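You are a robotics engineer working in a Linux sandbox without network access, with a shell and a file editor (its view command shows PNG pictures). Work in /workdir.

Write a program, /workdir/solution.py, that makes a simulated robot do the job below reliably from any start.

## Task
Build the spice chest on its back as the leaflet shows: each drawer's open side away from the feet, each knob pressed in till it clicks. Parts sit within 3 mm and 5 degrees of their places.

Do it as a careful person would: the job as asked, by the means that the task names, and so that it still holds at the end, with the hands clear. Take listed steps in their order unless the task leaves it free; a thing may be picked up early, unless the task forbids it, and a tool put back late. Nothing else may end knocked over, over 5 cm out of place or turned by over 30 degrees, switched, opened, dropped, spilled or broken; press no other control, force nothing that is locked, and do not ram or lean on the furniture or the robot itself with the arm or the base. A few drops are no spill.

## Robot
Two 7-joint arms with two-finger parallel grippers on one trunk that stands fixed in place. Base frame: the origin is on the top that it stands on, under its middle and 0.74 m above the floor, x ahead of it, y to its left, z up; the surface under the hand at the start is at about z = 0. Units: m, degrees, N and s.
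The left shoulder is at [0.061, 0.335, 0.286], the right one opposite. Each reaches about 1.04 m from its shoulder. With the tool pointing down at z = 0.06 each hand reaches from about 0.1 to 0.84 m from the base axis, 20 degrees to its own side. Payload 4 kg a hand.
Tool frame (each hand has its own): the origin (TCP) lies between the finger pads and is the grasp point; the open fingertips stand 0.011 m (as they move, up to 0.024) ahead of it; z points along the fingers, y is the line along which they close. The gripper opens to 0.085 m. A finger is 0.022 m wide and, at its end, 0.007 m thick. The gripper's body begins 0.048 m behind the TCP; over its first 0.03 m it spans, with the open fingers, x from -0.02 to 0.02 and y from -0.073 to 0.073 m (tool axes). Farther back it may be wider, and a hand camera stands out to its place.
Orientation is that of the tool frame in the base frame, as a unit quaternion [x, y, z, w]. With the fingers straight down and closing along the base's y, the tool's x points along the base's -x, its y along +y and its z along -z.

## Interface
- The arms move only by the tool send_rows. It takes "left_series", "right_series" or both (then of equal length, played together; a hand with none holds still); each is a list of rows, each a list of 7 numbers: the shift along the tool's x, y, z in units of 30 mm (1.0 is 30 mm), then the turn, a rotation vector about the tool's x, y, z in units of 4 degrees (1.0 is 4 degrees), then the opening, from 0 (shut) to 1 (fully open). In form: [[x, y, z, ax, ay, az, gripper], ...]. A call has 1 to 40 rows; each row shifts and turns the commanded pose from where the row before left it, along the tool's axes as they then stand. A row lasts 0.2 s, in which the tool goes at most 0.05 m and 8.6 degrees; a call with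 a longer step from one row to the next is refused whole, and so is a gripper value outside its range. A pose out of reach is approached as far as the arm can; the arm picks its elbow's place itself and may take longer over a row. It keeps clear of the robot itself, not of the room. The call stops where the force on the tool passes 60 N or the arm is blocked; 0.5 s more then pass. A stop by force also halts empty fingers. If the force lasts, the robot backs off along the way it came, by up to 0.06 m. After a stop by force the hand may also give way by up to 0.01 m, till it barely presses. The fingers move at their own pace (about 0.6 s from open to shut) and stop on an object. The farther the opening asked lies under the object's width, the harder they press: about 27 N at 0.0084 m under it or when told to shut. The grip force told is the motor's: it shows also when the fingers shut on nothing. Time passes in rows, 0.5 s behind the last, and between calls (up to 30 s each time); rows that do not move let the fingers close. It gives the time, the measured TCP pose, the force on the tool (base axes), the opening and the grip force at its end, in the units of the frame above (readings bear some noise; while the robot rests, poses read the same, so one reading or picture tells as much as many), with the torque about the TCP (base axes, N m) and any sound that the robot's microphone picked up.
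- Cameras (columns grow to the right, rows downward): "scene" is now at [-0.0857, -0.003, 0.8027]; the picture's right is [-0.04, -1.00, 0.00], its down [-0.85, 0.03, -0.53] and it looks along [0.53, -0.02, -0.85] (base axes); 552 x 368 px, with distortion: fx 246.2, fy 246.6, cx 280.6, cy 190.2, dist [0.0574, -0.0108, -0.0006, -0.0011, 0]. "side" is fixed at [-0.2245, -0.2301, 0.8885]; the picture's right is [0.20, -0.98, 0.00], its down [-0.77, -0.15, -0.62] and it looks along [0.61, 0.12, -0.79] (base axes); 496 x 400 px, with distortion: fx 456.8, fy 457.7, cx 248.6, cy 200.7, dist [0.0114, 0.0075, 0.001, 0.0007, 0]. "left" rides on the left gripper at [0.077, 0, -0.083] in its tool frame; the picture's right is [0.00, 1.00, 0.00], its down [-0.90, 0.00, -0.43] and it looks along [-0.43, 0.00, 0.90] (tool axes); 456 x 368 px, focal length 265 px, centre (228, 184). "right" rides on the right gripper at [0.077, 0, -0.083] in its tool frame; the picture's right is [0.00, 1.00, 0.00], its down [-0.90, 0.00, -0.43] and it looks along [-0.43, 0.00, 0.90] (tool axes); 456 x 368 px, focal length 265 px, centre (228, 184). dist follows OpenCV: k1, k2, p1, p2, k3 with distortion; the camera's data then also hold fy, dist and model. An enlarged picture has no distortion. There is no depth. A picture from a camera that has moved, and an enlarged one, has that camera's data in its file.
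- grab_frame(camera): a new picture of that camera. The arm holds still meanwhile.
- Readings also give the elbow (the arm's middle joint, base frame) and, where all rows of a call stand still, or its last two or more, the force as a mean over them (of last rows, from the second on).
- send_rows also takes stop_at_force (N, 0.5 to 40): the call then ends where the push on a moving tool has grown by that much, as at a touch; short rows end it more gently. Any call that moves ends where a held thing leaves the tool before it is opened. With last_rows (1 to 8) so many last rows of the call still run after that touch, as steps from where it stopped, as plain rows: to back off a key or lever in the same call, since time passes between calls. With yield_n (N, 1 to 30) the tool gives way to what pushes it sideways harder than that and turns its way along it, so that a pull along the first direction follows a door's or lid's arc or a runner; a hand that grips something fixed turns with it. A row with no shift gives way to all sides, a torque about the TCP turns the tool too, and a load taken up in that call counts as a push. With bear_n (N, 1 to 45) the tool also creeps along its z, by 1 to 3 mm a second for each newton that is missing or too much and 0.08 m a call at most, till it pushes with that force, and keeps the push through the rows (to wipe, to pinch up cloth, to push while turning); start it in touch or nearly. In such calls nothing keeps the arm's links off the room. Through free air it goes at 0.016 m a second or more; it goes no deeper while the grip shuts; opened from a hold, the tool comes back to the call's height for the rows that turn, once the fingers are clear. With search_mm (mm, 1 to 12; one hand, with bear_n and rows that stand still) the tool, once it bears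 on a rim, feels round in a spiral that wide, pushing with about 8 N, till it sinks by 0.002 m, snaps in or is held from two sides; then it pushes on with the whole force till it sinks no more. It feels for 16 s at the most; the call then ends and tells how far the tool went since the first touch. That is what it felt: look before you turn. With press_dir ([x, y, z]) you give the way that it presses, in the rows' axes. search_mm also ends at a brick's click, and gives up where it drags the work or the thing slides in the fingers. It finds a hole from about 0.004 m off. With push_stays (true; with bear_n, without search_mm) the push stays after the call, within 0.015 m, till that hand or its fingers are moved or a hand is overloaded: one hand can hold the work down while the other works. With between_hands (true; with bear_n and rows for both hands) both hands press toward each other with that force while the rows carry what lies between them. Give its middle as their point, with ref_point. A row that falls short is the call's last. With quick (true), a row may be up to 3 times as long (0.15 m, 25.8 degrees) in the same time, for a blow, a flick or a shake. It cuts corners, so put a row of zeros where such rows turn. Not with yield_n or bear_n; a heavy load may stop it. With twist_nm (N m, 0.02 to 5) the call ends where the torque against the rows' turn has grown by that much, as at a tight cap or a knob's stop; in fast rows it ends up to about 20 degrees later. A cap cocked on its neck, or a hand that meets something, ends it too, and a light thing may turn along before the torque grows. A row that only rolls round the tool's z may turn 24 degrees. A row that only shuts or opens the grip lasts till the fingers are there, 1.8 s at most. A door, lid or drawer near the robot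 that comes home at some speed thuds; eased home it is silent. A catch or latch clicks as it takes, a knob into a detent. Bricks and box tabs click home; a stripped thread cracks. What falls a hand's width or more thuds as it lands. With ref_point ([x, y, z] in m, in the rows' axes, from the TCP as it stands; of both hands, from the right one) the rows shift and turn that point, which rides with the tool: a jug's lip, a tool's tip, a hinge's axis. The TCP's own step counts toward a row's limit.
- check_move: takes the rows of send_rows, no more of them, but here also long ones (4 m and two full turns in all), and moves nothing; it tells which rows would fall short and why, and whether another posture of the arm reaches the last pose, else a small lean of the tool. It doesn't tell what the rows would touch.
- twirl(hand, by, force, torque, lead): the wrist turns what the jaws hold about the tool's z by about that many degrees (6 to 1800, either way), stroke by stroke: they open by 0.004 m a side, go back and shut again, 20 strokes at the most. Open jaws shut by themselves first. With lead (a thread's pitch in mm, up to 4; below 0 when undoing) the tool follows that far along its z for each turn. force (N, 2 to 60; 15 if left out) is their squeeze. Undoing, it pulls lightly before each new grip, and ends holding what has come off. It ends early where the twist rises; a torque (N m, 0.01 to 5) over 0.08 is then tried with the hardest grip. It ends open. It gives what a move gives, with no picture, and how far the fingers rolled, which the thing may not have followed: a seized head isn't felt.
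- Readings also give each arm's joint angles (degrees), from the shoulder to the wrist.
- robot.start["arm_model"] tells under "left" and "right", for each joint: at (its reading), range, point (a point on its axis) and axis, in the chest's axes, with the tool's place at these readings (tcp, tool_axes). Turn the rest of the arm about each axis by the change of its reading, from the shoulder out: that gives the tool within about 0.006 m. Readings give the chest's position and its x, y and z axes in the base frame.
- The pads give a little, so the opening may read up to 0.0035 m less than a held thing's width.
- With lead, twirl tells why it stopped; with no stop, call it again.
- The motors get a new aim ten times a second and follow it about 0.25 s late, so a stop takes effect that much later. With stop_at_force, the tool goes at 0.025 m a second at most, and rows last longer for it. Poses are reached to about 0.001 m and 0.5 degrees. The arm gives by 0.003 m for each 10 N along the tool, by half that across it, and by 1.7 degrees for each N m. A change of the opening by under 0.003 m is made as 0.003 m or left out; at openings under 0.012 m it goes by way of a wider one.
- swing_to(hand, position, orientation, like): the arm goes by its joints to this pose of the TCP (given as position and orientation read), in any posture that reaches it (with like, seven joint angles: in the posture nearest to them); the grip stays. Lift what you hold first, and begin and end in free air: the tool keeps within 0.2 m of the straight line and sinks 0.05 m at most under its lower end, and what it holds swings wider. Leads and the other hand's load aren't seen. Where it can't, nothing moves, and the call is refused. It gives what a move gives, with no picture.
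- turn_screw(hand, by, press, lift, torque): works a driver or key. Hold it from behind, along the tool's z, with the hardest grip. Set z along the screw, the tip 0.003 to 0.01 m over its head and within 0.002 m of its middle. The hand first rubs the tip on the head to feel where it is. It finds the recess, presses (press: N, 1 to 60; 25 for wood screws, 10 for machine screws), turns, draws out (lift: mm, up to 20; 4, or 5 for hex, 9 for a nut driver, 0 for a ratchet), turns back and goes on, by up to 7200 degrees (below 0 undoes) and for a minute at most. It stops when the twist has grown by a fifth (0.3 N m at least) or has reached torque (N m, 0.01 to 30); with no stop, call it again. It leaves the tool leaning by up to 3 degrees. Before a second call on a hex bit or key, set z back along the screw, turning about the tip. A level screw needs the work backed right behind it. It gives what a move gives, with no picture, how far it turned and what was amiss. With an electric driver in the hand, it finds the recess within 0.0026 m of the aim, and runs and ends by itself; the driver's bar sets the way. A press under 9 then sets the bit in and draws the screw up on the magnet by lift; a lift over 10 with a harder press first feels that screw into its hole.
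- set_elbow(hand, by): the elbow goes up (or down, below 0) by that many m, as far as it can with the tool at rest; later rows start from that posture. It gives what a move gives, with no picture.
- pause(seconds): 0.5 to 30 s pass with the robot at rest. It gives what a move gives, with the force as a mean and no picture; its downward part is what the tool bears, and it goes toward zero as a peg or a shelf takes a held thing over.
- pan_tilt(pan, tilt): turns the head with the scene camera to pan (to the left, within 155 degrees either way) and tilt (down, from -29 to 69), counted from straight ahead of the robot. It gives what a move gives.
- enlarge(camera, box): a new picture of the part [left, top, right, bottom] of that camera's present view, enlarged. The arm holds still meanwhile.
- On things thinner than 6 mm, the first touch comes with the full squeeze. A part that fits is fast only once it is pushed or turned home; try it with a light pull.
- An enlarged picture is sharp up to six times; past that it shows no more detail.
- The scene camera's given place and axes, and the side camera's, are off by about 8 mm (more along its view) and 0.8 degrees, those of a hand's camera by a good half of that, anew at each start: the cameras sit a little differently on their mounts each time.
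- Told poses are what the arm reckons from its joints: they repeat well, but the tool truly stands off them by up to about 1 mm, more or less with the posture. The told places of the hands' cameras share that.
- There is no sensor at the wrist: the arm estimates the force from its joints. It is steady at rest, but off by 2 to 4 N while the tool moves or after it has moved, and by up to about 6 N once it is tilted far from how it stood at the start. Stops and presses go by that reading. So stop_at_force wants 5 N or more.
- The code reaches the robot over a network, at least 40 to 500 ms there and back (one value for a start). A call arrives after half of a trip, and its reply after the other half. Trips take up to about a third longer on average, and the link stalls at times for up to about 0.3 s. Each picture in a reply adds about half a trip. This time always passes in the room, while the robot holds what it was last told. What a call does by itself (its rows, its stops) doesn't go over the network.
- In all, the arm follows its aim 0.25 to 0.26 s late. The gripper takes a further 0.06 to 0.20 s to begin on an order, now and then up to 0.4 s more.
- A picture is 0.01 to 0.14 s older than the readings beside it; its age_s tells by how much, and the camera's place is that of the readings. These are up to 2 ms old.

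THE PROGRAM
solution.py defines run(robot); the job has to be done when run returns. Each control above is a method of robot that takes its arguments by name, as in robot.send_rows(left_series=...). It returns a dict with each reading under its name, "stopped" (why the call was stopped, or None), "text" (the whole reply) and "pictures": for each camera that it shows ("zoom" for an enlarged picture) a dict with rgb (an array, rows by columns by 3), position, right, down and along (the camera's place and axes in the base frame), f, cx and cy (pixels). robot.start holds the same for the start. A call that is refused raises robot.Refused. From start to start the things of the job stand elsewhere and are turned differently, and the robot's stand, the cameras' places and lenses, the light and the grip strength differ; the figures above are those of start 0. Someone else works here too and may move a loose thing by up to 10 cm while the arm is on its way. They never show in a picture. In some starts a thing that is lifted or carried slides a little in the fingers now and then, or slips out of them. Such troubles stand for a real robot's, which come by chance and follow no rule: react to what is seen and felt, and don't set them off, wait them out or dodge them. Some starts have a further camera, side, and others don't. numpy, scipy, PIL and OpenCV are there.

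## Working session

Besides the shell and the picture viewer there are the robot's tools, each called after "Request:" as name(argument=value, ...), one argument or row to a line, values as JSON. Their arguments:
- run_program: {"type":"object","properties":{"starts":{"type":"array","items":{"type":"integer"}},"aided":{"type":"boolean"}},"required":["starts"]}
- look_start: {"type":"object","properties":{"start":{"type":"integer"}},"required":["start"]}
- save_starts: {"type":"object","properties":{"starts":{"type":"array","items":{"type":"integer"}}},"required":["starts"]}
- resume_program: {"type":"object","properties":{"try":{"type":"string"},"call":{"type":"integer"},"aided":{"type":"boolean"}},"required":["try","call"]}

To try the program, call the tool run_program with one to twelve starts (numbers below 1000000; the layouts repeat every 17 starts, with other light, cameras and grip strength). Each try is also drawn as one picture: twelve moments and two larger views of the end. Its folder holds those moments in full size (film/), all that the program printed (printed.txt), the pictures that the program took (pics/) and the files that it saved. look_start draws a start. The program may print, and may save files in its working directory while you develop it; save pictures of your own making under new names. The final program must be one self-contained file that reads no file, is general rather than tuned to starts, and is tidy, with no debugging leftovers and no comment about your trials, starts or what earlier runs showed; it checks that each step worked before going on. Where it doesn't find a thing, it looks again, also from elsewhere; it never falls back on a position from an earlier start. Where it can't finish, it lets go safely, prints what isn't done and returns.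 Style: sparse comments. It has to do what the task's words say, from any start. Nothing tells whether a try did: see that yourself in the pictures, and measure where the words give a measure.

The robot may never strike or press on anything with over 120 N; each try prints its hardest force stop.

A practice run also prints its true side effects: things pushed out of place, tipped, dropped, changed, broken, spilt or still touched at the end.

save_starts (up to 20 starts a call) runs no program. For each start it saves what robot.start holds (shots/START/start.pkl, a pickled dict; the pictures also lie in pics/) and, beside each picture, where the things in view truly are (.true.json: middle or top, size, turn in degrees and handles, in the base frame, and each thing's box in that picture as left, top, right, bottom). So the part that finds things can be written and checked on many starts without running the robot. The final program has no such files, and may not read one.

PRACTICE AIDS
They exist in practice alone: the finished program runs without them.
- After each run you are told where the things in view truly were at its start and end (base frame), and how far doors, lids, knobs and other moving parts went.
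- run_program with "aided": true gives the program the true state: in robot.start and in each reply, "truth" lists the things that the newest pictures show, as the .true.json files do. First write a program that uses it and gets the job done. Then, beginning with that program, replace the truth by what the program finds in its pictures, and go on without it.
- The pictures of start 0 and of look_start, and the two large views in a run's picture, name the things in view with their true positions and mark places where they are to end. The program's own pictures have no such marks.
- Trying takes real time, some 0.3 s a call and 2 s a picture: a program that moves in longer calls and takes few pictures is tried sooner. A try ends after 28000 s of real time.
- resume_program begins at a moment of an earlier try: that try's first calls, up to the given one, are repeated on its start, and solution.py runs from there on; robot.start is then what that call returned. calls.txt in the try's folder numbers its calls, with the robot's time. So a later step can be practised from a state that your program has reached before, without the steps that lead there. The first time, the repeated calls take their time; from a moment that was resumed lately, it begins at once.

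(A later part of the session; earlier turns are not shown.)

```bash
cd /workdir; cat src/d_vision.py src/f_find.py
```

```text
# ---------------------------------------------------------------- pictures

ON_TABLE = (0.01, 0.01, 0.0002, 0.001, 0.001, 0.2)
UNCALIBRATED = (0.01, 0.01, 0.008, 0.015, 0.015, 0.1)
LYING = (0.0003, 0.01, 0.01, 0.3, 0.06, 0.001)
FIXED = (1e-6,) * 6
AREA = (-0.2, -0.62, 1.02, 0.78)


class Camera:
    def __init__(self, name, picture):
        self.name, self.f = name, picture['f']
        self.centre, self.size = np.array([picture['cx'], picture['cy']]), np.array(picture['rgb'].shape[1::-1])
        self.told, self.mount = None, np.eye(4)
        self.doubt = np.repeat((0.008, 0.014) if name == 'scene' else (0.005, 0.008), 3)
        self.tint = np.zeros(2)

    def learn_tint(self, views, boxes=()):
        """The bare top's colour, as the commonest pale tint in front of the robot."""
        grid = np.stack(np.meshgrid(np.arange(0.05, 0.48, 0.006), np.arange(-0.3, 0.4, 0.006), 0), -1).reshape(-1, 3)
        tints = np.vstack([view.sample(np.dstack(view.chroma()[:2]), view.project(grid)[None])[0][view.sees(grid, boxes)]
                           for view in views])
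        self.tint = np.zeros(2)
        for radius in (0.3, 0.1, 0.06, 0.04, 0.04):
            self.tint = np.median(tints[norm(tints - self.tint, axis=1) < radius], axis=0)

    def frame(self, points, zoom):
        """The part of the picture to enlarge so as to show the points."""
        if points is None:
            return [0, 0, *self.size.tolist()]
        X = apply(inv(self.told @ self.mount), points)
        pixels = np.clip(X[:, :2] / np.maximum(X[:, 2:], 0.01) * self.f + self.centre, 0, self.size)
        size = self.size * np.clip(((np.ptp(pixels, axis=0) + 12) / self.size).max(), 1 / zoom, 1)
        corner = np.clip((pixels.min(0) + pixels.max(0) - size) / 2, 0, self.size - size)
        return np.r_[corner, corner + size].round().astype(int).tolist()


class View:
    """A picture with its camera's pose, and for each pixel the depth at which the robot stands in the way."""

    def __init__(self, picture, camera, spheres, opening=None):
        self.camera, self.rgb = camera, picture['rgb']
        axes = np.array([picture['right'], picture['down'], picture['along']], float).T
        self.told = rigid(Rotation.from_matrix(axes).as_matrix(), picture['position'])
        camera.told = self.told
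        self.f, self.centre = picture['f'], np.array([picture['cx'], picture['cy']]) - 0.5
        self.size = np.array(self.rgb.shape[1::-1])
        self.image = cv2.GaussianBlur(self.rgb.astype(np.float32), (0, 0), 0.7)
        self.tool = self.told @ inv(CAMERA)
        self.fingers = [] if opening is None else [box.moved(self.tool) for box in finger_boxes(opening)]
        self.clear = np.full(self.rgb.shape[:2], 9, np.float32)
        for x, y, z, radius in sorted(np.c_[apply(inv(self.T), spheres[:, :3]), spheres[:, 3]], key=lambda s: -s[2]):
            if z > radius + 0.01 and np.hypot(x, y) < 3 * z:
                u, v = np.array([x, y]) / z * self.f + self.centre
                cv2.circle(self.clear, (int(u), int(v)), int(self.f * radius * 1.15 * norm((x, y, z)) / z ** 2), z, -1)

    @property
    def T(self):
        return self.told @ self.camera.mount

    def project(self, X):
        X = apply(inv(self.T), X)
        return X[..., :2] / np.maximum(X[..., 2:], 0.005) * self.f + self.centre

    def onto(self, pixels, z):
        """Where the pixels' rays meet the level z."""
        rays = np.c_[(np.array(pixels, float) - self.centre) / self.f, np.ones(len(pixels))] @ self.T[:3, :3].T
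        return self.T[:3, 3] + rays * ((z - self.T[2, 3]) / np.minimum(rays[:, 2:], -0.02))

    def sample(self, image, pixels, outside=0.0):
        pixels = np.clip(pixels, -9, 9999).astype(np.float32)
        return cv2.remap(image, pixels[..., 0], pixels[..., 1], cv2.INTER_LINEAR, borderValue=outside)

    def sees(self, X, boxes=()):
        pixels = self.project(X)
        seen = ((pixels > 3) & (pixels < self.size - 4)).all(1)
        seen &= self.sample(self.clear, pixels[None])[0] > apply(inv(self.T), X)[:, 2]
        for box in list(boxes) + self.fingers:
            seen &= ~box.hides(self.T[:3, 3], X)
        return seen

    def mask(self, boxes=(), grow=0.003):
        mask = (self.clear > 8).astype(np.uint8)
        for box in list(boxes) + self.fingers:
            corners = box.corners(grow)
            if apply(inv(self.T), corners)[:, 2].min() > 0.01:
                cv2.fillConvexPoly(mask, cv2.convexHull(self.project(corners).round().astype(np.int32)), 0)
        return mask

    def chroma(self):
        light = np.log(self.image + 4)
        return light[..., 0] - light[..., 1], light[..., 1] - light[..., 2], light[..., 1]

    def colour(self, name):
        red, yellow, light = self.chroma()
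        red, yellow = red - self.camera.tint[0], yellow - self.camera.tint[1]
        grey = (abs(red) < 0.09) & (abs(yellow) < 0.08)
        if name == 'bare':
            return grey
        if name == 'brown':
            return (red > 0.17) & (red + yellow > 0.3) & (red > 0.75 * yellow)
        if name == 'cream':
            return ((red + yellow > 0.08) & (red > -0.04) & (red < 0.26) & (yellow < 0.36)) | (self.image[..., 1] > 235)
        return ((red < -0.12) & ('green' in name)) | ((red > 0.38) & (red > 0.8 * yellow) & ('red' in name))

    def empty(self):
        """Where the picture shows no wood."""
        return (self.colour('bare') | self.colour('green')) & (self.image[..., 1] < 235)

    def find_edges(self, pixels, normals, reach):
        """Offsets along the normals to the best edge within reach, and that edge's contrast."""
        steps = np.arange(-reach - 1, reach + 1.01, 0.5)
        along = normals[:, ::-1] * (-1, 1)
        probes = pixels[:, None] + steps[:, None] * normals[:, None]
        profile = sum(self.sample(self.image, np.clip(probes + side * along[:, None], 0, self.size - 1))
                      for side in (-1.5, 0, 1.5)) / 3
        slope = norm(profile[:, 2:] - profile[:, :-2], axis=2)
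        peak = (slope[:, 1:-1] >= slope[:, 2:]) & (slope[:, 1:-1] >= slope[:, :-2])
        merit = peak * np.sqrt(slope[:, 1:-1]) * np.exp(-0.8 * (steps[2:-2] / reach) ** 2)
        best, rows = merit.argmax(1), np.arange(len(slope))
        a, b, c = (slope[rows, best + k] for k in range(3))
        return steps[best + 2] + 0.25 * (a - c) / np.minimum(a - 2 * b + c, -1e-6), b * (merit.max(1) > 0)


def outline(shape, T, view, boxes):
    """The shape's visible edge points, their pixels, the edges' normals there, and pixels per metre."""
    points, tangents = shape.edges(apply(inv(T), view.T[:3, 3]))
    pixels = view.project(apply(T, points))
    along = view.project(apply(T, points + 1e-4 * tangents)) - pixels
    scale = view.f / norm(view.T[:3, 3] - apply(T, shape.bounds.T[:3, 3]))
    if len(points):
        usable = view.sees(apply(T, points), boxes) & (norm(along, axis=1) > 0.25e-4 * scale)
        if usable.sum() > 4:
            return points[usable], pixels[usable], unit(along[usable])[:, ::-1] * (-1, 1), scale


def observe(shape, T, view, boxes, reach):
    """Pairs the shape's visible edge points with edges in the picture."""
    seen = outline(shape, T, view, boxes)
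    if seen:
        points, pixels, normals, scale = seen
        offset, contrast = view.find_edges(pixels, normals, np.clip(np.ceil(reach * scale), 2, 40))
        return points, pixels + offset[:, None] * normals, normals, contrast > 3.5


def sharpest(shape, poses, views, boxes, blur, above=-1.0):
    """The pose with most contrast across the shape's edges; the middle one of the poses tells which edges show."""
    T = poses[len(poses) // 2]
    score = -1e-4 * norm(poses[:, :3, 3] - T[:3, 3], axis=1)
    for view in views:
        points, tangents = shape.edges(apply(inv(T), view.T[:3, 3]))
        usable = view.sees(apply(T, points), boxes) & (points[:, 2] > above)
        if usable.sum() > 4:
            pixels, ahead = (view.project(apply_each(poses, X[usable])) for X in (points, points + 1e-4 * tangents))
            across = unit(ahead - pixels)[..., ::-1] * (-1, 1) * max(1.2, blur * view.f / norm(view.T[:3, 3] - T[:3, 3]))
            left, right = (view.sample(view.image, np.clip(pixels + side, 0, view.size - 1)) for side in (across, -across))
            score = score + np.sqrt(np.minimum(norm(left - right, axis=2), 50)).sum(1)
    return poses[score.argmax()]


def slide(shape, T, views, boxes=(), span=0.012, turn=4.0):
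    steps = np.linspace(-1, 1, 2 * int(np.clip(span / 0.0015, 4, 8)) + 1)
    shifts = np.array([shift(x, y) for x in steps * span for y in steps * span])
    turns = np.array([spin('z', yaw) for yaw in np.linspace(-turn, turn, 5)])
    return sharpest(shape, T @ (shifts[:, None] @ turns).reshape(-1, 4, 4), views, boxes, 0.8 * span * (steps[1] - steps[0]))


def adjust(T, prior, pairs, doubt, cameras=(), rounds=3):
    """Robust least squares on paired edges, for the pose and for the mounts of the given cameras."""
    weights = 1 / np.concatenate([doubt] + [camera.doubt for camera in cameras]) ** 2
    for _ in range(rounds):
        errors, rows = [], []
        for view, (points, targets, normals, found) in pairs:
            points, targets, normals = points[found], targets[found], normals[found]
            relative = inv(view.T) @ T
            X = apply(relative, points)
            errors.append(((X[:, :2] / X[:, 2:] * view.f + view.centre - targets) * normals).sum(1))
            g = view.f / X[:, 2:] * np.c_[normals, -(normals * X[:, :2]).sum(1) / X[:, 2]]
            local = g @ relative[:3, :3]
            rows.append(np.hstack([local, np.cross(points, local)] + [
                np.c_[g, np.cross(X, g)] * -float(camera is view.camera) for camera in cameras]))
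        spread = np.concatenate([np.full(len(e), max(0.4, 2 * np.median(abs(e)))) for e in errors])
        error, J = np.concatenate(errors), np.vstack(rows)
        weight = 1 / (1 + (error / spread) ** 2) ** 2 / (2 * spread) ** 2
        offset = np.concatenate([untwist(inv(prior) @ T)] + [untwist(camera.mount) for camera in cameras])
        step = -np.linalg.solve(J.T @ (J * weight[:, None]) + np.diag(weights),
                                J.T @ (weight * error) + weights * offset).reshape(-1, 6)
        T = T @ twist(step[0])
        for camera, change in zip(cameras, step[1:]):
            camera.mount = camera.mount @ twist(change)
    return T, errors


def fit(shape, T, views, boxes=(), reach=0.004, doubt=ON_TABLE, cameras=(), slack=0.0005):
    """Moves the shape till its edges lie on the pictures'; returns the pose and the share of edge that does."""
    prior = T
    for factor in (1, 1, 0.7, 0.45, 0.3, 0.2, 0.1):
        seen = [(view, observe(shape, T, view, boxes, max(reach * factor, 1.5 * slack))) for view in views]
        seen = [(view, found) for view, found in seen if found]
        pairs = [(view, found) for view, found in seen if found[3].sum() > 3]
        if not pairs:
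            return T, 0.0
        T, errors = adjust(T, prior, pairs, doubt, cameras)
    near = [abs(e) < max(0.8, slack * view.f / norm(view.T[:3, 3] - T[:3, 3])) for e, (view, _) in zip(errors, pairs)]
    return T, np.concatenate(near).sum() / max(sum(len(found[0]) for _, found in seen), 25)


def levelled(T, z=0.0):
    return flat(*T[:2, 3], heading(T[:3, 0]), z)


class Plan:
    """A grid over the top on which the views vote for what stands where."""

    def __init__(self, area=AREA, cell=0.003):
        self.cell, self.corner = cell, np.array(area[:2])
        self.xy = np.stack(np.meshgrid(np.arange(area[0], area[2], cell), np.arange(area[1], area[3], cell)), -1)

    @staticmethod
    def around(T, radius, cell):
        return Plan(np.r_[T[:2, 3] - radius, T[:2, 3] + radius], cell)

    def votes(self, views, colour, heights, boxes=(), grow=0.003):
        """1 where all views show the colour at all the heights, down to -1; 0 where nothing is seen."""
        yes, seen = 0, 0
        for view in views:
            mask = view.mask(boxes, grow)
            signs = (np.where(view.colour(colour), 1, -1) * mask.astype(int)).astype(np.float32)
            layers = np.array([view.sample(signs, view.project(np.dstack([self.xy, np.full(self.xy.shape[:2], z)])))
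                               for z in heights])
            against, weight = (layers < -0.5).any(0), (abs(layers) > 0.5).mean(0)
            seen = seen + np.where(against, 1, weight)
            yes = yes + weight * ~against
        agreed = np.clip((yes / np.maximum(seen, 1e-6) - 0.6) / 0.3, -1, 1)
        return (agreed * np.minimum(seen, 1)).astype(np.float32)

    def matches(self, votes, a, b, least, ring=0.009, turn=3.0):
        """Rectangles of half sizes a and b that are filled and stand free: (score, pose), best first."""
        n = int(np.hypot(a + ring, b + ring) / self.cell) + 1
        rows, columns = np.nonzero(votes > 0.3)
        if not len(rows):
            return []
        window = np.s_[max(rows.min() - n, 0):rows.max() + n, max(columns.min() - n, 0):columns.max() + n]
        votes, xy = votes[window], self.xy[window]
        u, v = np.meshgrid(*[np.arange(-n, n + 1) * self.cell] * 2)
        best, yaws = np.full(votes.shape, -9.0), np.zeros(votes.shape)
        for yaw in np.arange(0, 180, turn):
            c, s = np.cos(np.radians(yaw)), np.sin(np.radians(yaw))
            out = np.maximum(abs(c * u + s * v) - a, abs(c * v - s * u) - b)
            inner = np.clip(0.5 - out / self.cell, 0, 1)
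            outer = np.clip(0.5 - (out - ring) / self.cell, 0, 1) - inner
            kernel = (inner / inner.sum() - outer / outer.sum()) / 2
            score = cv2.filter2D(votes, -1, kernel.astype(np.float32), borderType=cv2.BORDER_CONSTANT)
            yaws[score > best] = yaw
            best = np.maximum(best, score)
        found = []
        while best.max() > least and len(found) < 12:
            peak = np.unravel_index(best.argmax(), best.shape)
            found.append((float(best[peak]), flat(*xy[peak], yaws[peak])))
            best[Box(found[-1][1], (a, b, 1)).distance(np.dstack([xy, 0 * best])) < 0.01] = -9
        return found


# ---------------------------------------------------------------- telling the parts

def lock_on(T, view, span):
    """The carcass in one picture of a camera whose place is known only roughly."""
    best = (T, 0.0)
    for rise in (0, 0.006, -0.006, 0.012, -0.012, 0.018, -0.018):
        guess = shift(*unit(view.T[:3, 3] - T[:3, 3]) * rise) @ T
        best = max(best, fit(CARCASS, slide(CARCASS, guess, [view], span=span), [view], reach=0.004, doubt=UNCALIBRATED),
                   key=lambda found: found[1])
        if best[1] > 0.9:
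            break
    return best


def find_carcass(view, plan):
    matches = plan.matches(plan.votes([view], 'red', (0.01, 0.08)), 0.095, 0.095, 0.5, ring=0.016)
    fits = [lock_on(T @ spin('z', yaw), view, 0.012) for _, T in matches[:2] for yaw in (0, 90, 180, 270)]
    return max(fits, key=lambda found: found[1], default=(None, 0.0))


def calibrate(T, views, doubt=ON_TABLE):
    """Finds how a camera sits on its mount from its pictures of the carcass, and the carcass's pose."""
    locks = [(view, *lock_on(T, view, 0.024)) for view in views]
    pairs = [(view, observe(CARCASS, own, view, (), 0.001)) for view, own, share in locks if share > 0.8]
    if len(pairs) < min(3, len(views)):
        return T, 0.0
    T = adjust(T, T, pairs, doubt, [views[0].camera], rounds=15)[0]
    return fit(CARCASS, levelled(T), [view for view, _ in pairs], (), 0.002, doubt, [views[0].camera])


def find_easel(view):
    """Searches for the pose at which the leaflet's ten drawings stand out from the paper beside them."""
    drawings = list(itertools.product((0.128, 0.218), (-0.15, -0.05, 0.05, 0.15))) + [(0.046, -0.1), (0.046, 0.1)]
    probes = apply(LEAN, [(x, y + aside, 0) for aside in (0, -0.05, 0.05) for x, y in drawings])
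    red, yellow, _ = view.chroma()
    warmth = cv2.GaussianBlur(red + yellow, (0, 0), 0.008 * view.f)
    spots = np.stack(np.meshgrid(np.arange(0.1, 0.9, 0.012), np.arange(-0.6, 0.7, 0.012), 0), -1).reshape(-1, 3)
    best = (0.0, None)
    for yaw in range(-120, 121, 3):
        pixels = view.project(spots[:, None] + apply(spin('z', yaw), probes))
        on, left, right = view.sample(warmth, pixels).reshape(len(spots), 3, -1).swapaxes(0, 1)
        scores = np.clip((on - np.maximum(left, right)) / 0.2, -1, 1).mean(1)
        if scores.max() > best[0]:
            best = (scores.max(), flat(*spots[scores.argmax(), :2], yaw))
    if best[0] < 0.4:
        return None, best[0]
    return fit(EASEL, best[1], [view], reach=0.008, doubt=(0.006, 0.006, 0.003, 0.005, 0.005, 0.02))[0], best[0]


def settle(shape, T, views, boxes, span=0.008):
    return fit(shape, slide(shape, T, views, boxes, span), views, boxes, reach=0.003, slack=0.0008)


def apart(things, least):
    """The things, best first, without those that lie on a better one."""
    kept = []
    for thing in things:
        if all(other.shape.bounds.moved(other.T).distance(thing.middle) > least for other in kept):
            kept.append(thing)
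    return kept


def find_holes(view, boxes, plan):
    """Dark spots in cream faces at the height of a standing drawer: rows of x, y and how dark."""
    pixels = view.project(np.dstack([plan.xy, np.full(plan.xy.shape[:2], DEPTH)]))
    light = cv2.GaussianBlur(view.sample(view.chroma()[2], pixels), (0, 0), 0.0015 / plan.cell)
    cream = view.sample((view.colour('cream') * view.mask(boxes)).astype(np.float32), pixels)
    n = round(0.011 / plan.cell)
    ring = cv2.circle(np.zeros((2 * n + 1, 2 * n + 1), np.uint8), (n, n), n, 1)
    dark = (cv2.erode(light, ring) - light) * (cv2.erode(cream, ring) > 0.5)
    spots = (dark > 0.2) & (dark == cv2.dilate(dark, np.ones_like(ring)))
    return np.c_[plan.xy[spots], dark[spots]]


def find_drawers(views, boxes, plan):
    """Tries each kind of drawer round each hole, the plainest views first."""
    holes = [(view, x, y) for view in views for x, y, _ in find_holes(view, boxes, plan)]
    holes.sort(key=lambda hole: -hole[0].f * hole[0].T[2, 3] / norm(hole[0].T[:3, 3] - (*hole[1:], DEPTH)) ** 2)
    found = []
    for view, x, y in holes[:60]:
        if all(share < 0.85 or shape.bounds.moved(T).distance((x, y, 0.04)) > 0 for shape, T, share in found):
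            for shape in DRAWERS:
                poses = np.array([flat(x, y, yaw) @ shift(-shape.holes[0]) for yaw in range(0, 360, 3)])
                T = sharpest(shape, poses, [view], boxes, 0.003, above=DEPTH - 0.002)
                T, share = settle(shape, T, [view], boxes, 0.005)
                if share > 0.65 and view.sees(apply(T, shape.points), boxes).mean() > 0.6:
                    found.append((shape, T, share))
    found.sort(key=lambda each: -each[2] - 0.1 * (each[0] is LONG_DRAWER))
    return apart([Thing(shape, T) for shape, T, _ in found], 0.01)


def find_green(shape, views, boxes, plan):
    votes = plan.votes(views, 'green or red' if shape is RACK else 'green', (0.019,), boxes)
    votes = cv2.morphologyEx(votes, cv2.MORPH_CLOSE, np.ones((4, 4)))
    for _, T in plan.matches(votes, *shape.half[:2], 0.3)[:1]:
        return Thing(shape, settle(shape, T, views, boxes, 0.012)[0])


def find_boards(rack, views, boxes):
    """Two of the rack's three slots hold a shelf, and the other one holds the dividers."""
    slots = [rack @ shift(0, y, FLOOR) for y in (-0.042, 0, 0.042)]
    shelves = [settle(DOUBLE_SHELF, T, views, boxes) for T in slots]
    order = np.argsort([share for _, share in shelves])
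    found = [(DOUBLE_SHELF, *shelves[i]) for i in order[1:]]
    boxes = boxes + [DOUBLE_SHELF.bounds.moved(T) for _, T, _ in found]
    pairs = [[(shape, *settle(shape, slots[order[0]] @ shift(x), views, boxes))
              for shape, x in ((WIDE_DIVIDER, -aside), (NARROW_DIVIDER, aside))] for aside in (-0.045, 0.045)]
    found += max(pairs, key=lambda pair: pair[0][2] + pair[1][2])
    return [Thing(shape, T) for shape, T, _ in found], min(share for _, _, share in found)


def face_steps(thing, side, view, boxes, places, heights):
    """The steps in brightness at upright lines on one long face, or None if the view does not show it."""
    eye = apply(inv(thing.T), view.T[:3, 3]) - (0, side * thing.shape.half[1], np.mean(heights))
    if side * unit(eye)[1] < 0.15 or abs(eye[0]) > 1.2 * abs(eye[1]) + 0.02:
        return None
    light, steps = view.chroma()[2], []
    for place in places:
        x, z = np.meshgrid(place + np.linspace(-0.003, 0.003, 13), np.linspace(*heights, 12))
        X = apply(thing.T, np.dstack([x, np.full(x.shape, side * thing.shape.half[1]), z]))
        rows = view.sees(X.reshape(-1, 3), boxes).reshape(x.shape).all(1)
        if rows.sum() < 5:
            return None
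        profile = view.sample(light, view.project(X[rows]))
        steps.append(abs(np.median(profile[:, 5:] - profile[:, :-5], axis=0)).max())
    return steps


def grooved(shelf, side, view, boxes, heights=(0.05, 0.075)):
    steps = face_steps(shelf, side, view, boxes, (-0.0045, 0.0045), heights)
    return steps and sum(steps) / 2


def hollow(drawer, side, view, boxes):
    a = drawer.shape.half[0] - 0.0065
    steps = face_steps(drawer, side, view, boxes, (-a, a), (0.025, 0.062))
    return steps and sum(steps) / 2


def find_knobs(views, boxes):
    found = []
    for view in views:
        count, labels, stats, centres = cv2.connectedComponentsWithStats(view.colour('brown') * view.mask(boxes))
        for label, spot in zip(range(1, count), view.onto(centres[1:], 0.01)):
            scale = view.f / apply(inv(view.T), spot)[2]
            if 2.2e-4 < stats[label, 4] / scale ** 2 < 7.5e-4 and (AREA[:2] < spot[:2]).all() and (spot[:2] < AREA[2:]).all():
                blob = (labels == label).astype(np.uint8)
                depth = cv2.distanceTransform(blob, cv2.DIST_L2, 5)
                head = np.argwhere(depth > 0.85 * depth.max()).mean(0)[::-1]
                pixels = np.argwhere(blob)[:, ::-1]
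                far = norm(pixels - head, axis=1)
                head, tip = view.onto([head], 0.0104)[0], view.onto([pixels[far > 0.85 * far.max()].mean(0)], 0.005)[0]
                T, share = fit(KNOB, lying(*head[:2], heading(tip - head)), [view], boxes, 0.003, LYING)
                if share > 0.6:
                    found.append((share + min(scale, 3000) / 1e4, Thing(KNOB, T)))
    return apart([knob for _, knob in sorted(found, key=lambda each: -each[0])], 0.003)
```

```bash
cd /workdir; cat src/f_search.py src/g_survey.py
```

```text
# ---------------------------------------------------------------- searching for a part that may lie in any way

FREE = (0.004, 0.004, 0.004, 0.08, 0.08, 0.08)
BEARINGS = 16
CHANCE = np.random.default_rng(0)


class Clues:
    """What a view shows beside the known things: patches of a part's colour, and edges by their bearing."""

    def __init__(self, view, colour, things):
        self.view, (width, height) = view, view.size
        grid = np.dstack(np.meshgrid(np.arange(0.5, width, 2), np.arange(0.5, height, 2)))
        ends = apply(view.T, np.dstack([(grid - view.centre) / view.f, np.ones(grid.shape[:2])]))
        depth, faces, twin = np.full(grid.shape[:2], 9.0), np.zeros(grid.shape[:2]), np.zeros(grid.shape[:2])
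        solids = [(box, thing.shape.colour) for thing in things for box in thing.boxes()]
        for n, (box, own) in enumerate(solids):
            share, face = box.cross(view.T[:3, 3], ends)
            nearer = share < depth
            depth[nearer], faces[nearer] = share[nearer], 3 * n + 1 + face[nearer]
            twin[nearer] = own != 'green'
        full = lambda image: cv2.resize(image.astype(np.float32), (width, height), interpolation=cv2.INTER_NEAREST)
        grown = lambda image, n: cv2.dilate(image, np.ones((n, n)))
        clear = cv2.erode(view.mask(), np.ones((5, 5))) > 0
        self.depth = grown(full(depth), 3) * clear
        own = view.colour('cream') if colour == 'pale' else view.colour(colour) | view.colour('red')
        foreign = view.colour('red' if colour == 'pale' else 'cream') & ~own | view.empty()
        self.stray = own & ~foreign & (grown(full(twin), 7) == 0) & clear
        self.patches = self.stray - 1.5 * foreign
        self.distances = self.edge_distances(clear & (grown(full(faces), 5) == -grown(-full(faces), 5)))

    def edge_distances(self, where):
        """For each bearing and pixel, the distance to the next sharp, straight edge that runs that way."""
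        angles = np.arange(BEARINGS) * np.pi / BEARINGS
        normals = np.c_[-np.sin(angles), np.cos(angles)]
        offsets = np.dstack(np.meshgrid(np.arange(-8, 9), np.arange(-8, 9)))
        kernels = [(offsets @ n) * np.exp(-(offsets ** 2).sum(2) / 32 - (offsets @ n) ** 2) for n in normals]
        steps = [norm(cv2.filter2D(self.view.image, -1, kernel / kernel[kernel > 0].sum()), axis=2) for kernel in kernels]
        strongest, distances = np.max(steps, axis=0), []
        for step, normal in zip(steps, normals):
            aside = {n: cv2.warpAffine(step, np.c_[np.eye(2), n * normal], step.shape[::-1]) for n in (-3, -1, 1, 3)}
            edges = where & (step >= np.maximum(aside[1], aside[-1])) & (step > 0.8 * strongest)
            edges &= step - np.minimum(aside[3], aside[-3]) > max(4.0, 4 * np.median(step))
            distances.append(cv2.distanceTransform((~edges).astype(np.uint8), cv2.DIST_L2, 3))
        return np.array(distances)

    def look_up(self, poses, X):
        """For points of the posed part: pixels, their rows and columns, depths, and whether they are in sight."""
        X = apply_each(poses, X)
        depth = np.maximum(X[..., 2], 0.02)
        pixels = X[..., :2] / depth[..., None] * self.view.f + self.view.centre
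        u, v = np.moveaxis(np.clip(pixels + 0.5, 0, self.view.size - 1).astype(int), -1, 0)
        inside = (u > 0) & (v > 0) & (u < self.view.size[0] - 1) & (v < self.view.size[1] - 1)
        return pixels, v, u, depth, inside & (self.depth[v, u] > depth - 0.004)

    def score(self, hull, poses, blur):
        poses = inv(self.view.T) @ poses
        eyes = -np.einsum('nji,nj->ni', poses[:, :3, :3], poses[:, :3, 3])
        turned = lambda points, normals: eyes @ normals.T - (points * normals).sum(1)
        _, v, u, depth, seen = self.look_up(poses, hull.points)
        areas = np.maximum(turned(hull.points, hull.normals), 0) * hull.areas * self.view.f ** 2 / depth ** 3
        score = 0.04 * (areas * seen * self.patches[v, u]).sum(1)
        if len(hull.middles):
            pixels, v, u, _, seen = self.look_up(poses, hull.middles)
            along = self.look_up(poses, hull.middles + hull.spans)[0] - pixels
            bearing = np.round(np.arctan2(along[..., 1], along[..., 0]) / np.pi * BEARINGS).astype(int) % BEARINGS
            seen &= np.maximum(*[turned(hull.middles, normals) for normals in hull.flanks]) > 0
            near = 1 / (1 + (self.distances[bearing, v, u] / blur) ** 2)
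            score += (norm(along, axis=2) * seen * (near - 0.3)).sum(1)
        return score


class Hull:
    """Points spread over the faces of a shape's boxes and, but for a knob, along their edges."""

    def __init__(self, shape):
        faces, edges, axes = [], [], np.eye(3)
        for box, (i, j, k) in itertools.product(shape.boxes, ((0, 1, 2), (1, 2, 0), (2, 0, 1))):
            counts = np.clip(np.ceil(box.half / (0.005 if shape is KNOB else 0.011)), 1, 6).astype(int)
            steps = [((np.arange(n) + 0.5) * 2 / n - 1) * half for n, half in zip(counts, box.half)]
            cell, out = 2 * box.half / counts, axes * box.half
            for side, a, b in itertools.product((-1, 1), steps[j], steps[k]):
                faces.append((box.T[:3, 3] + side * out[i] + a * axes[j] + b * axes[k], side * axes[i], cell[j] * cell[k]))
            for s, t, a in itertools.product((-1, 1), (-1, 1), steps[i] if shape is not KNOB else ()):
                edges.append((box.T[:3, 3] + a * axes[i] + s * out[j] + t * out[k], cell[i] * axes[i], s * axes[j], t * axes[k]))
        self.points, self.normals, self.areas = map(np.array, zip(*faces))
        self.middles, self.spans, *self.flanks = np.reshape(edges, (-1, 4, 3)).swapaxes(0, 1)


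def overlap(shape, poses, boxes):
    """How deep the posed part reaches into the top or the boxes."""
    X = apply_each(poses, shape.skin(0.03) * (0.5, 0.5, 1) if shape is KNOB else shape.skin(0.03))
    depth = -X[..., 2].min(1)
    for box in boxes:
        near = box.distance(poses[:, :3, 3]) < norm(shape.half) * 2
        depth[near] = np.maximum(depth[near], -box.distance(X[near]).min(1, initial=1))
    return depth


def search(shape, views, things, centre, guesses=()):
    """Breeds poses of the part that fit the views ever better; returns the best few."""
    hull, clues, middle = Hull(shape), [Clues(view, shape.colour, things) for view in views], shape.bounds.T
    boxes = [box for thing in things if thing.shape is not RACK for box in thing.boxes()]
    boxes = [box for box in boxes if box.distance(centre) < 0.25]

    def merit(poses, blur):
        total = sum(each.score(hull, poses, blur) for each in clues)
        return total - len(views) * 4e4 * np.maximum(overlap(shape, poses, boxes) - 0.004, 0)

    spots = centre * (1, 1, 0) + CHANCE.uniform((-0.17, -0.17, 0), (0.17, 0.17, 0.14), (60000, 3))
    votes = sum(each.patches[v, u] * seen for each in clues for _, v, u, _, seen in [each.look_up(inv(each.view.T)[None], spots)])[0]
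    odds = np.exp(1.5 * votes - norm(spots[:, :2] - centre[:2], axis=1) / 0.1)
    spots = spots[CHANCE.choice(len(spots), 8000, p=odds / odds.sum())]
    angles = CHANCE.uniform(-180, 180, (len(spots), 3))
    for axis, share in ((1, 0.4), (2, 0.8)):
        level = CHANCE.random(len(spots)) < share
        angles[level, axis] = 90 * np.round(angles[level, axis] / 90)
    poses = rigids(Rotation.from_euler('ZXY', angles, degrees=True), spots) @ inv(middle)
    poses = np.array(list(guesses) + list(poses[np.argsort(-merit(poses, 6))[:64]]))
    for count, blur in [(len(poses), 6)] * 6 + [(32, 4)] * 8 + [(16, 2.5)] * 10 + [(6, 1.5)] * 10:
        n = count * 40
        twists = CHANCE.normal(size=(n, 6)) * (CHANCE.random((n, 6)) < 0.35) * blur * 0.001 * np.exp(CHANCE.uniform(-1.5, 1.8, (n, 1)))
        pivots = middle[:3, 3] + CHANCE.integers(-1, 2, (n, 3)) * shape.half
        turns = Rotation.from_rotvec(twists[:, 3:] / shape.half.max() * 1.5)
        changes = rigids(turns, pivots - turns.apply(pivots) + twists[:, :3]).reshape(count, -1, 4, 4)
        changes[:, 0] = np.eye(4)
        brood = poses[:count, None] @ changes
        scores = merit(brood.reshape(-1, 4, 4), blur).reshape(count, -1)
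        poses = brood[np.arange(count), scores.argmax(1)][np.argsort(-scores.max(1))]
    return poses, np.sort(scores.max(1))[::-1]


def emptiness(shape, T, views, boxes):
    """The share of the posed part's faces at which the views show no wood, and how many views see it."""
    hull, empty = Hull(shape), []
    X = apply(T, hull.points - 0.003 * hull.normals)
    for view in views:
        empty += list(view.sample(view.empty().astype(np.float32), view.project(X)[None])[0][view.sees(X, boxes)])
    return np.mean(empty or 0), len(empty) / len(X)


def holed(shape, T, views, boxes):
    """Above 0 where the views show a drawer's holes at this pose, below 0 where they show a plain face."""
    angle, votes = np.linspace(0, 2 * np.pi, 12, endpoint=False), 0
    for view, x in itertools.product(views, shape.holes):
        ring, disc = (apply(T, np.c_[x + r * np.cos(angle), r * np.sin(angle), np.full(12, DEPTH)]) for r in (0.011, 0.002))
        if unit(view.T[:3, 3] - disc[0]) @ T[:3, 2] > 0.25 and view.sees(ring, boxes).all():
            around, inside = (view.sample(view.chroma()[2], view.project(X)[None]) for X in (ring, disc))
            votes += 2 if np.percentile(around, 20) - np.percentile(inside, 20) > 0.18 else -1
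    return votes


def likenesses(shape, T):
    """The poses in which the part's outline is the same."""
    turns = range(0, 360, 180 if shape.half[0] > 0.05 or shape in BOARDS else 90)
    return [T @ about_middle(spin('y', turn) @ spin('z', flip)) for turn in turns for flip in (0, 180)]


def upward(shape, T, views, boxes):
    """Of the poses that look alike, the one with a drawer's front in its place, and else the most upright one."""
    if shape is KNOB:
        return T @ spin('z', heading(T[2, :2]))
    return max(likenesses(shape, T), key=lambda each: holed(shape, each, views, boxes) + 0.4 * each[2, 2])


def roam(shape, T, views, boxes):
    """Finds an upright thing that was pushed aside."""
    steps = np.arange(-0.11, 0.111, 0.01)
    found = [settle(shape, T, views, boxes, 0.012)]
    for yaw in (0, 8, -8, 16, -16, 24, -24, 32, -32):
        if found[-1][1] < 0.7:
            poses = np.array([shift(x, y) for x in steps for y in steps]) @ T @ spin('z', yaw)
            found.append(settle(shape, sharpest(shape, poses, views, boxes, 0.007), views, boxes, 0.012))
    return max(found, key=lambda each: each[1])


# ---------------------------------------------------------------- finding the kit

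QUARTERS = [Box.between((x0, y0, 0), (x1, y1, 0.09)).corners()
            for x0, x1 in ((-0.1, 0.42), (0.36, 0.95)) for y0, y1 in ((-0.45, 0.12), (0.06, 0.66))]
LOOKOUTS = [(0, -0.12), (0, 0.12), (0.2, 0.25), (0.2, -0.22), (0.15, 0.55), (0.45, 0.45), (0.45, 0.15), (0.45, -0.12),
            (0.4, -0.42), (0.75, -0.25), (0.8, 0.05), (0.72, 0.35), (0.22, 0), (0.1, -0.52), (-0.08, 0.5)]


class Surveyor(Rig):
    def begin(self):
        """Finds the carcass and the leaflet, and learns how the cameras sit on their mounts."""
        for arm in self.arms:
            self.move(arm, raised(arm.T, max(0.36 - arm.T[2, 3], 0)))
        for arm in self.arms:
            self.park(arm)
        pan = self.robot.start['head pan, tilt'][0]
        for aside, tilt in ((0, 56), (-15, 52), (15, 60)):
            self.call('pan_tilt', pan=pan + aside, tilt=tilt)
            self.call('pause', seconds=0.5)
            whole = self.look('scene')
            whole.camera.learn_tint([whole])
            easel, _ = find_easel(whole)
            chest, share = find_carcass(whole, Plan(cell=0.004))
            if easel is not None and share > 0.6:
                break
        else:
            raise Trouble('the carcass or the leaflet is not to be seen')
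        self.easel, self.chest = Thing(EASEL, easel), Thing(CARCASS, levelled(chest))
        self.things, self.unknown = [self.easel, self.chest], [ANYTHING]
        close = self.look('scene', CARCASS.bounds.moved(chest).corners(0.02))
        views = [self.look('scene', corners) for corners in QUARTERS]
        for arm in self.arms[::-1]:
            views += self.circle(arm)
            for x, y in ((0.65, 0.13), (0.25, 0.15), (0.25, 0.45)) if arm.side > 0 else ((0.65, -0.12), (0.25, -0.2)):
                views += self.overlook((x, y, 0), 0.45, [arm])
        calibrate(self.chest.T, [close], FIXED)
        self.easel.T = fit(EASEL, levelled(easel), views, reach=0.012, doubt=(0.01, 0.01, 0.001, 0.005, 0.005, 0.03))[0]
        return views

    def circle(self, arm):
        """Calibrates the hand's camera on the carcass, with the hand turned, leant and set off in several ways."""
        target = apply(self.chest.T, (0, 0, RIM))
        ways = [(-10, 0), (20, 0.08), (-10, 0), (20, -0.08)]
        options = []
        for lean, aside in ways:
            poses = [[T @ shift(y=aside)] for T in viewpoints(target, [0.25], [lean], range(0, 360, 15))]
            options.append([Q[0] for Q in self.postures(arm, poses, FULL_OPENING) if Q is not None])
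        views = []
        for spread in (2.4, 1.6):
            for own, roll in zip(options, np.linspace(-spread, spread, 4) * (1 if arm.q[6] < 0 else -1)):
                misfit = lambda q: abs(q[6] - roll) + abs(q[2]) + 0.7 * all(q is not other for other in own)
                self.travel(arm, min(sum(options, []), key=misfit))
                views.append(self.look(arm.name, CARCASS.bounds.moved(self.chest.T).corners(0.025)))
            T, share = calibrate(self.chest.T, views)
            if share > 0.8:
                self.chest.T = levelled(T)
                views[0].camera.learn_tint(views, self.boxes())
                return views
        raise Trouble(f'the {arm.name} camera does not make out the carcass')

    def overlook(self, target, distance, arms=None):
        poses = viewpoints(target, [distance], [0, 15, 30, 45])
        arm = self.visit(poses, arms, penalties=np.repeat([0, 1, 2, 4], len(poses) // 4))
        return [self.look(arm.name)] if arm else []

    def face(self, thing, sides, height, steep, distance=0.23, arms=None):
        """Brings a hand's camera before a long face of an upright thing; returns its arm, or None."""
        shape, yaw = thing.shape, heading(thing.T[:3, 0])
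        boxes, poses, penalties = self.boxes(thing), [], []
        for holder in self.arms:
            if holder.held:
                boxes += [Box(shift(*sphere[:3]), [0.75 * sphere[3]] * 3) for sphere in holder.spheres(holder.q, False)]
        for side, lean, turn in itertools.product(sides, (steep, steep - 10, steep + 15, 8 - steep), range(-45, 46, 15)):
            probes = apply(thing.T, [(x * min(shape.half[0], 0.03), side * shape.half[1], height) for x in (-1, 1)])
            T = viewpoints(probes.mean(0), [distance], [lean], [yaw - 90 * side * np.sign(lean) + turn])[0]
            if not any(box.hides(apply(T, CAMERA[:3, 3]), probes).any() for box in boxes):
                poses.append(T)
                penalties.append(abs(turn) / 20 + (lean != steep))
        return self.visit(poses, arms, penalties=penalties)

    def close_up(self, arm, thing):
        return self.look(arm.name, thing.shape.bounds.moved(thing.T).corners(0.012))

    def loose(self, *shapes):
        return [thing for thing in self.things if thing.shape in shapes and thing.seat is None]

    def notice(self, views):
        """Takes note of the drawers and knobs in the views that are not yet known."""
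        if sum(thing.shape in DRAWERS for thing in self.things) < 5:
            self.things += find_drawers(views, self.boxes(), Plan(cell=0.002))
        self.things += find_knobs(views, self.boxes())

    def missing(self, shape):
        return KIT[shape] > sum(thing.shape is shape for thing in self.things)

    def surround(self, centre):
        """Pictures of a place from five sides that lie far apart."""
        target = np.r_[centre[:2], 0.05]
        poses = viewpoints(target, [0.31], (0, 22, -22, 40, -35))
        poses = [T for T in poses if not any(box.hides(apply(T, CAMERA[:3, 3]), target) for box in self.easel.boxes())]
        ways, sights = self.vantages(poses, None, FULL_OPENING), np.array([T[:3, :3] @ SIGHT for T in poses])
        novelty, views = 1 + 3 * (-sights[:, 2] - 1), []
        for n in range(5 * bool(ways)):
            i, arm, q = max(ways, key=lambda way: 9 * novelty[way[0]] - self.toil(*way[1:]))
            novelty = np.minimum(novelty if n else 0.8, norm(sights - sights[i], axis=1))
            with contextlib.suppress(NoWay):
                self.travel(arm, q, FULL_OPENING)
                views.append(self.look(arm.name))
        return views

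    def place_chest(self, T):
        self.chest.T = T
        for thing in self.things:
            if thing.seat is not None:
                thing.T = T @ thing.seat

    def retrace(self, thing, views):
        """Measures a known thing anew, and forgets a part that is gone."""
        shape, boxes = thing.shape, self.boxes(thing)
        if shape is CARCASS:
            boxes = self.boxes(thing, *[part for part in self.things if part.seat is not None])
        if emptiness(shape, thing.T, views, boxes)[1] < 0.6:
            return
        if shape in (RACK, BLOCK):
            boards = [board for board in self.loose(*BOARDS) if shape is RACK and not board.fallen
                      and RACK.bounds.moved(thing.T).distance(board.T[:3, 3]) < 0]
            T, share = roam(shape, thing.T, views, self.boxes(thing, *boards))
            for each in boards + [thing] if share > 0.5 else ():
                each.T = T @ inv(thing.T) @ each.T
        elif shape is CARCASS:
            T, share = roam(shape, levelled(thing.T), views, boxes)
            self.place_chest(T if share > 0.5 else thing.T)
        else:
            T, share = (fit(shape, thing.T, views, boxes, 0.004, FREE, slack=0.001) if thing.fallen
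                        else settle(shape, thing.T, views, boxes, 0.012))
            thing.T = T if share > 0.5 else thing.T
            if emptiness(shape, thing.T, views, boxes)[0] > 0.12 or share < 0.25:
                self.forget(thing)
        self.log('retrace', shape.name, share, thing in self.things)

    def seek(self, shape, views, centre):
        """Searches the views for a part that may have fallen in any way."""
        boxes = self.boxes()
        seats = [self.chest.T @ seat for each, seat in STEPS if each is shape]
        guesses = [raised(T, z) for T in seats for z in (0, 0.03, 0.06) if norm(T[:2, 3] - centre[:2]) < 0.1]
        poses, scores = search(shape, views, self.things, centre, guesses)
        doubt = FREE[:5] + (0.001,) if shape is KNOB else FREE
        polish = lambda starts: max((fit(shape, T, views, boxes, 0.003, doubt, slack=0.001) for T in starts),
                                    key=lambda each: each[1] - emptiness(shape, each[0], views, boxes)[0])
        T, _ = polish([upward(shape, T, views, boxes) for T in poses[:3]])
        T, share = polish([T] + [T @ shift(*axis * step) for axis in np.eye(3)[::2] for step in (-0.014, -0.007, 0.007, 0.014)])
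        empty, seen = emptiness(shape, T, views, boxes)
        self.log('seek', shape, T, share, empty, seen, scores)
        if share > 0.55 and empty < 0.12 and seen > 0.3:
            thing = Thing(shape, T)
            if shape is not KNOB and not thing.fallen:
                thing.T = levelled(T, FLOOR * (T[2, 3] > FLOOR / 2))
            self.things.append(thing)

    def review(self, centre, shape):
        """Looks at a place from all round for a part, and brings what is known of the things there up to date."""
        self.unknown.append(Box(flat(*centre[:2]), (0.17, 0.17, 0.19)))
        try:
            views = self.surround(centre)
        finally:
            self.unknown.pop()
        near = [thing for thing in self.things if thing.seat is None and thing is not self.easel
                and thing.shape.bounds.moved(thing.T).distance(np.r_[centre[:2], 0.01]) < 0.15]
        self.log('review', centre, shape.name)
        for thing in sorted(near, key=lambda each: -each.shape.half.prod() - (each.shape is RACK)):
            if thing.shape is KNOB:
                self.forget(thing)
            else:
                self.retrace(thing, views)
        self.things += find_drawers(views, self.boxes(), Plan(cell=0.002)) if any(map(self.missing, DRAWERS)) else []
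        for each in sorted({shape} | {thing.shape for thing in near}, key=lambda each: -norm(each.half)):
            if each is not KNOB and self.missing(each):
                self.seek(each, views, centre)
        self.things += find_knobs(views, self.boxes())
        if shape is KNOB and self.missing(KNOB):
            self.seek(KNOB, views, centre)
        self.recognise()

    def recognise(self):
        """A part that stands just under where a lost one was last is that one, and faces the same way."""
        for old, thing, turn in itertools.product(list(self.lost), self.things, (0, 180)):
            T = thing.T @ spin('z', turn)
            if old in self.lost and old.shape is thing.shape and norm((old.middle - thing.middle)[:2]) < 0.015:
                if thing.shape is KNOB or gap(old.T, T)[1] < 20:
                    self.lost.remove(old)
                    thing.failures = old.failures
                    if old.known and not thing.known:
                        thing.T, thing.known = T, True
        self.lost = [thing for thing in self.lost if self.missing(thing.shape)]

    def strays(self, view, shape):
        """The places of patches in the part's colour that nothing known accounts for."""
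        _, _, stats, centres = cv2.connectedComponentsWithStats(Clues(view, shape.colour, self.things).stray.astype(np.uint8))
        spots = view.onto(centres, 0.02)
        areas = stats[:, 4] * (norm(spots - view.T[:3, 3], axis=1) / view.f) ** 2 / (4 * shape.half[0] * shape.half[2])
        plausible = (areas > 0.15) & (areas < 3) & (spots[:, :2] > AREA[:2]).all(1) & (spots[:, :2] < AREA[2:]).all(1)
        return list(spots[plausible])

    def hunt(self, shape, found):
        """Looks from one place after another till the test is met, first where such a part was last seen."""
        trail = [thing.middle for thing in self.lost[::-1] if thing.shape is shape]
        spots = sorted(LOOKOUTS, key=lambda spot: norm(spot - trail[0][:2])) if trail else LOOKOUTS
        leads, searched = trail[:2], []
        for spot in spots + [None]:
            for lead in leads:
                if not found() and all(norm((lead - other)[:2]) > 0.06 for other in searched):
                    self.review(lead, shape)
                    searched.append(lead)
            if found():
                return
            views = self.overlook((*spot, 0), 0.36) if spot else []
            self.notice(views)
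            leads = [lead for view in views if trail and not found() for lead in self.strays(view, shape)]
        raise Trouble(f'a {shape.name} is not to be found')

    def find_rack(self, views):
        """Finds the rack and tells the boards in it."""
        rack = find_green(RACK, views, self.boxes(), Plan())
        for spot in [None] * 3 + LOOKOUTS:
            views = self.overlook(rack.middle if rack else (*(spot or LOOKOUTS[-3]), 0), 0.33)
            rack = find_green(RACK, views, self.boxes(), Plan()) if views else None
            if rack:
                boards, share = find_boards(rack.T, views, self.boxes() + rack.boxes())
                if share > 0.5:
                    self.things += [rack] + boards
                    return self.tell_shelves(rack.middle)
        raise Trouble('the rack with its boards is not to be found')

    def tell_shelves(self, first):
        """The shelf with a plain face has a single groove; its frame is turned to face the groove."""
        shelves = sorted(self.loose(SINGLE_SHELF, DOUBLE_SHELF), key=lambda each: norm(each.middle - first))
        for steep, shelf, side in itertools.product((24, 14), [each for each in shelves if not each.fallen], (1, -1)):
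            arm = self.face(shelf, [side], 0.06, steep)
            if arm:
                view, boxes = self.close_up(arm, shelf), self.boxes(shelf)
                T, share = settle(shelf.shape, levelled(shelf.T, shelf.T[2, 3]), [view], boxes, 0.006)
                depth = grooved(Thing(shelf.shape, T), side, view, boxes)
                self.log('groove', side, share, depth)
                if share > 0.6 and depth is not None and depth < 0.08:
                    for each in shelves:
                        each.shape, each.known = SINGLE_SHELF if each is shelf else DOUBLE_SHELF, True
                    shelf.T = T @ spin('z', 180 * (side > 0))
                    return
        raise Trouble('the shelves cannot be told apart')

    def tell_drawer(self, drawer):
        """Checks the drawer's kind and turns its frame to face the open side."""
        base = self.busy.base - drawer.middle
        first = 1 if drawer.T[:3, 1] @ base > 0 else -1
        for steep, side in itertools.product((32, 50), (first, -first)):
            arm = self.face(drawer, [side], 0.04, steep)
            if arm:
                view, boxes = self.close_up(arm, drawer), self.boxes(drawer)
                kinds = [LONG_DRAWER] if drawer.shape is LONG_DRAWER else [DEEP_DRAWER, SHALLOW_DRAWER]
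                fits = [(*settle(shape, levelled(drawer.T), [view], boxes), shape) for shape in kinds]
                T, share, shape = max(fits, key=lambda each: each[1])
                if share < 0.7:
                    self.forget(drawer)
                    raise Trouble(f'a {shape.name} is not where it was')
                drawer.shape, drawer.T = shape, T
                depth = hollow(drawer, side, view, boxes)
                self.log('hollow', shape.name, side, share, depth)
                if depth is not None and not 0.06 < depth < 0.15:
                    drawer.T, drawer.known = T @ spin('z', 180 * ((side > 0) != (depth > 0.1))), True
                    return
        raise Trouble(f'the open side of a {drawer.shape.name} is not to be seen')

    def take_stock(self):
        views = self.begin()
        self.things += find_drawers(views, self.boxes(), Plan(cell=0.002))
        block = find_green(BLOCK, views, self.boxes(), Plan())
        self.things += [block] if block else []
        self.find_rack(views)
        self.things += find_knobs(views, self.boxes())
        self.hunt(DEEP_DRAWER, lambda: len(self.loose(*DRAWERS)) >= 5)
        self.unknown = []
        corners = np.vstack([box.corners() for box in self.boxes()] + [arm.base for arm in self.arms])
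        self.ground = cv2.convexHull(corners[corners[:, 2] < 0.01, :2].astype(np.float32))
```

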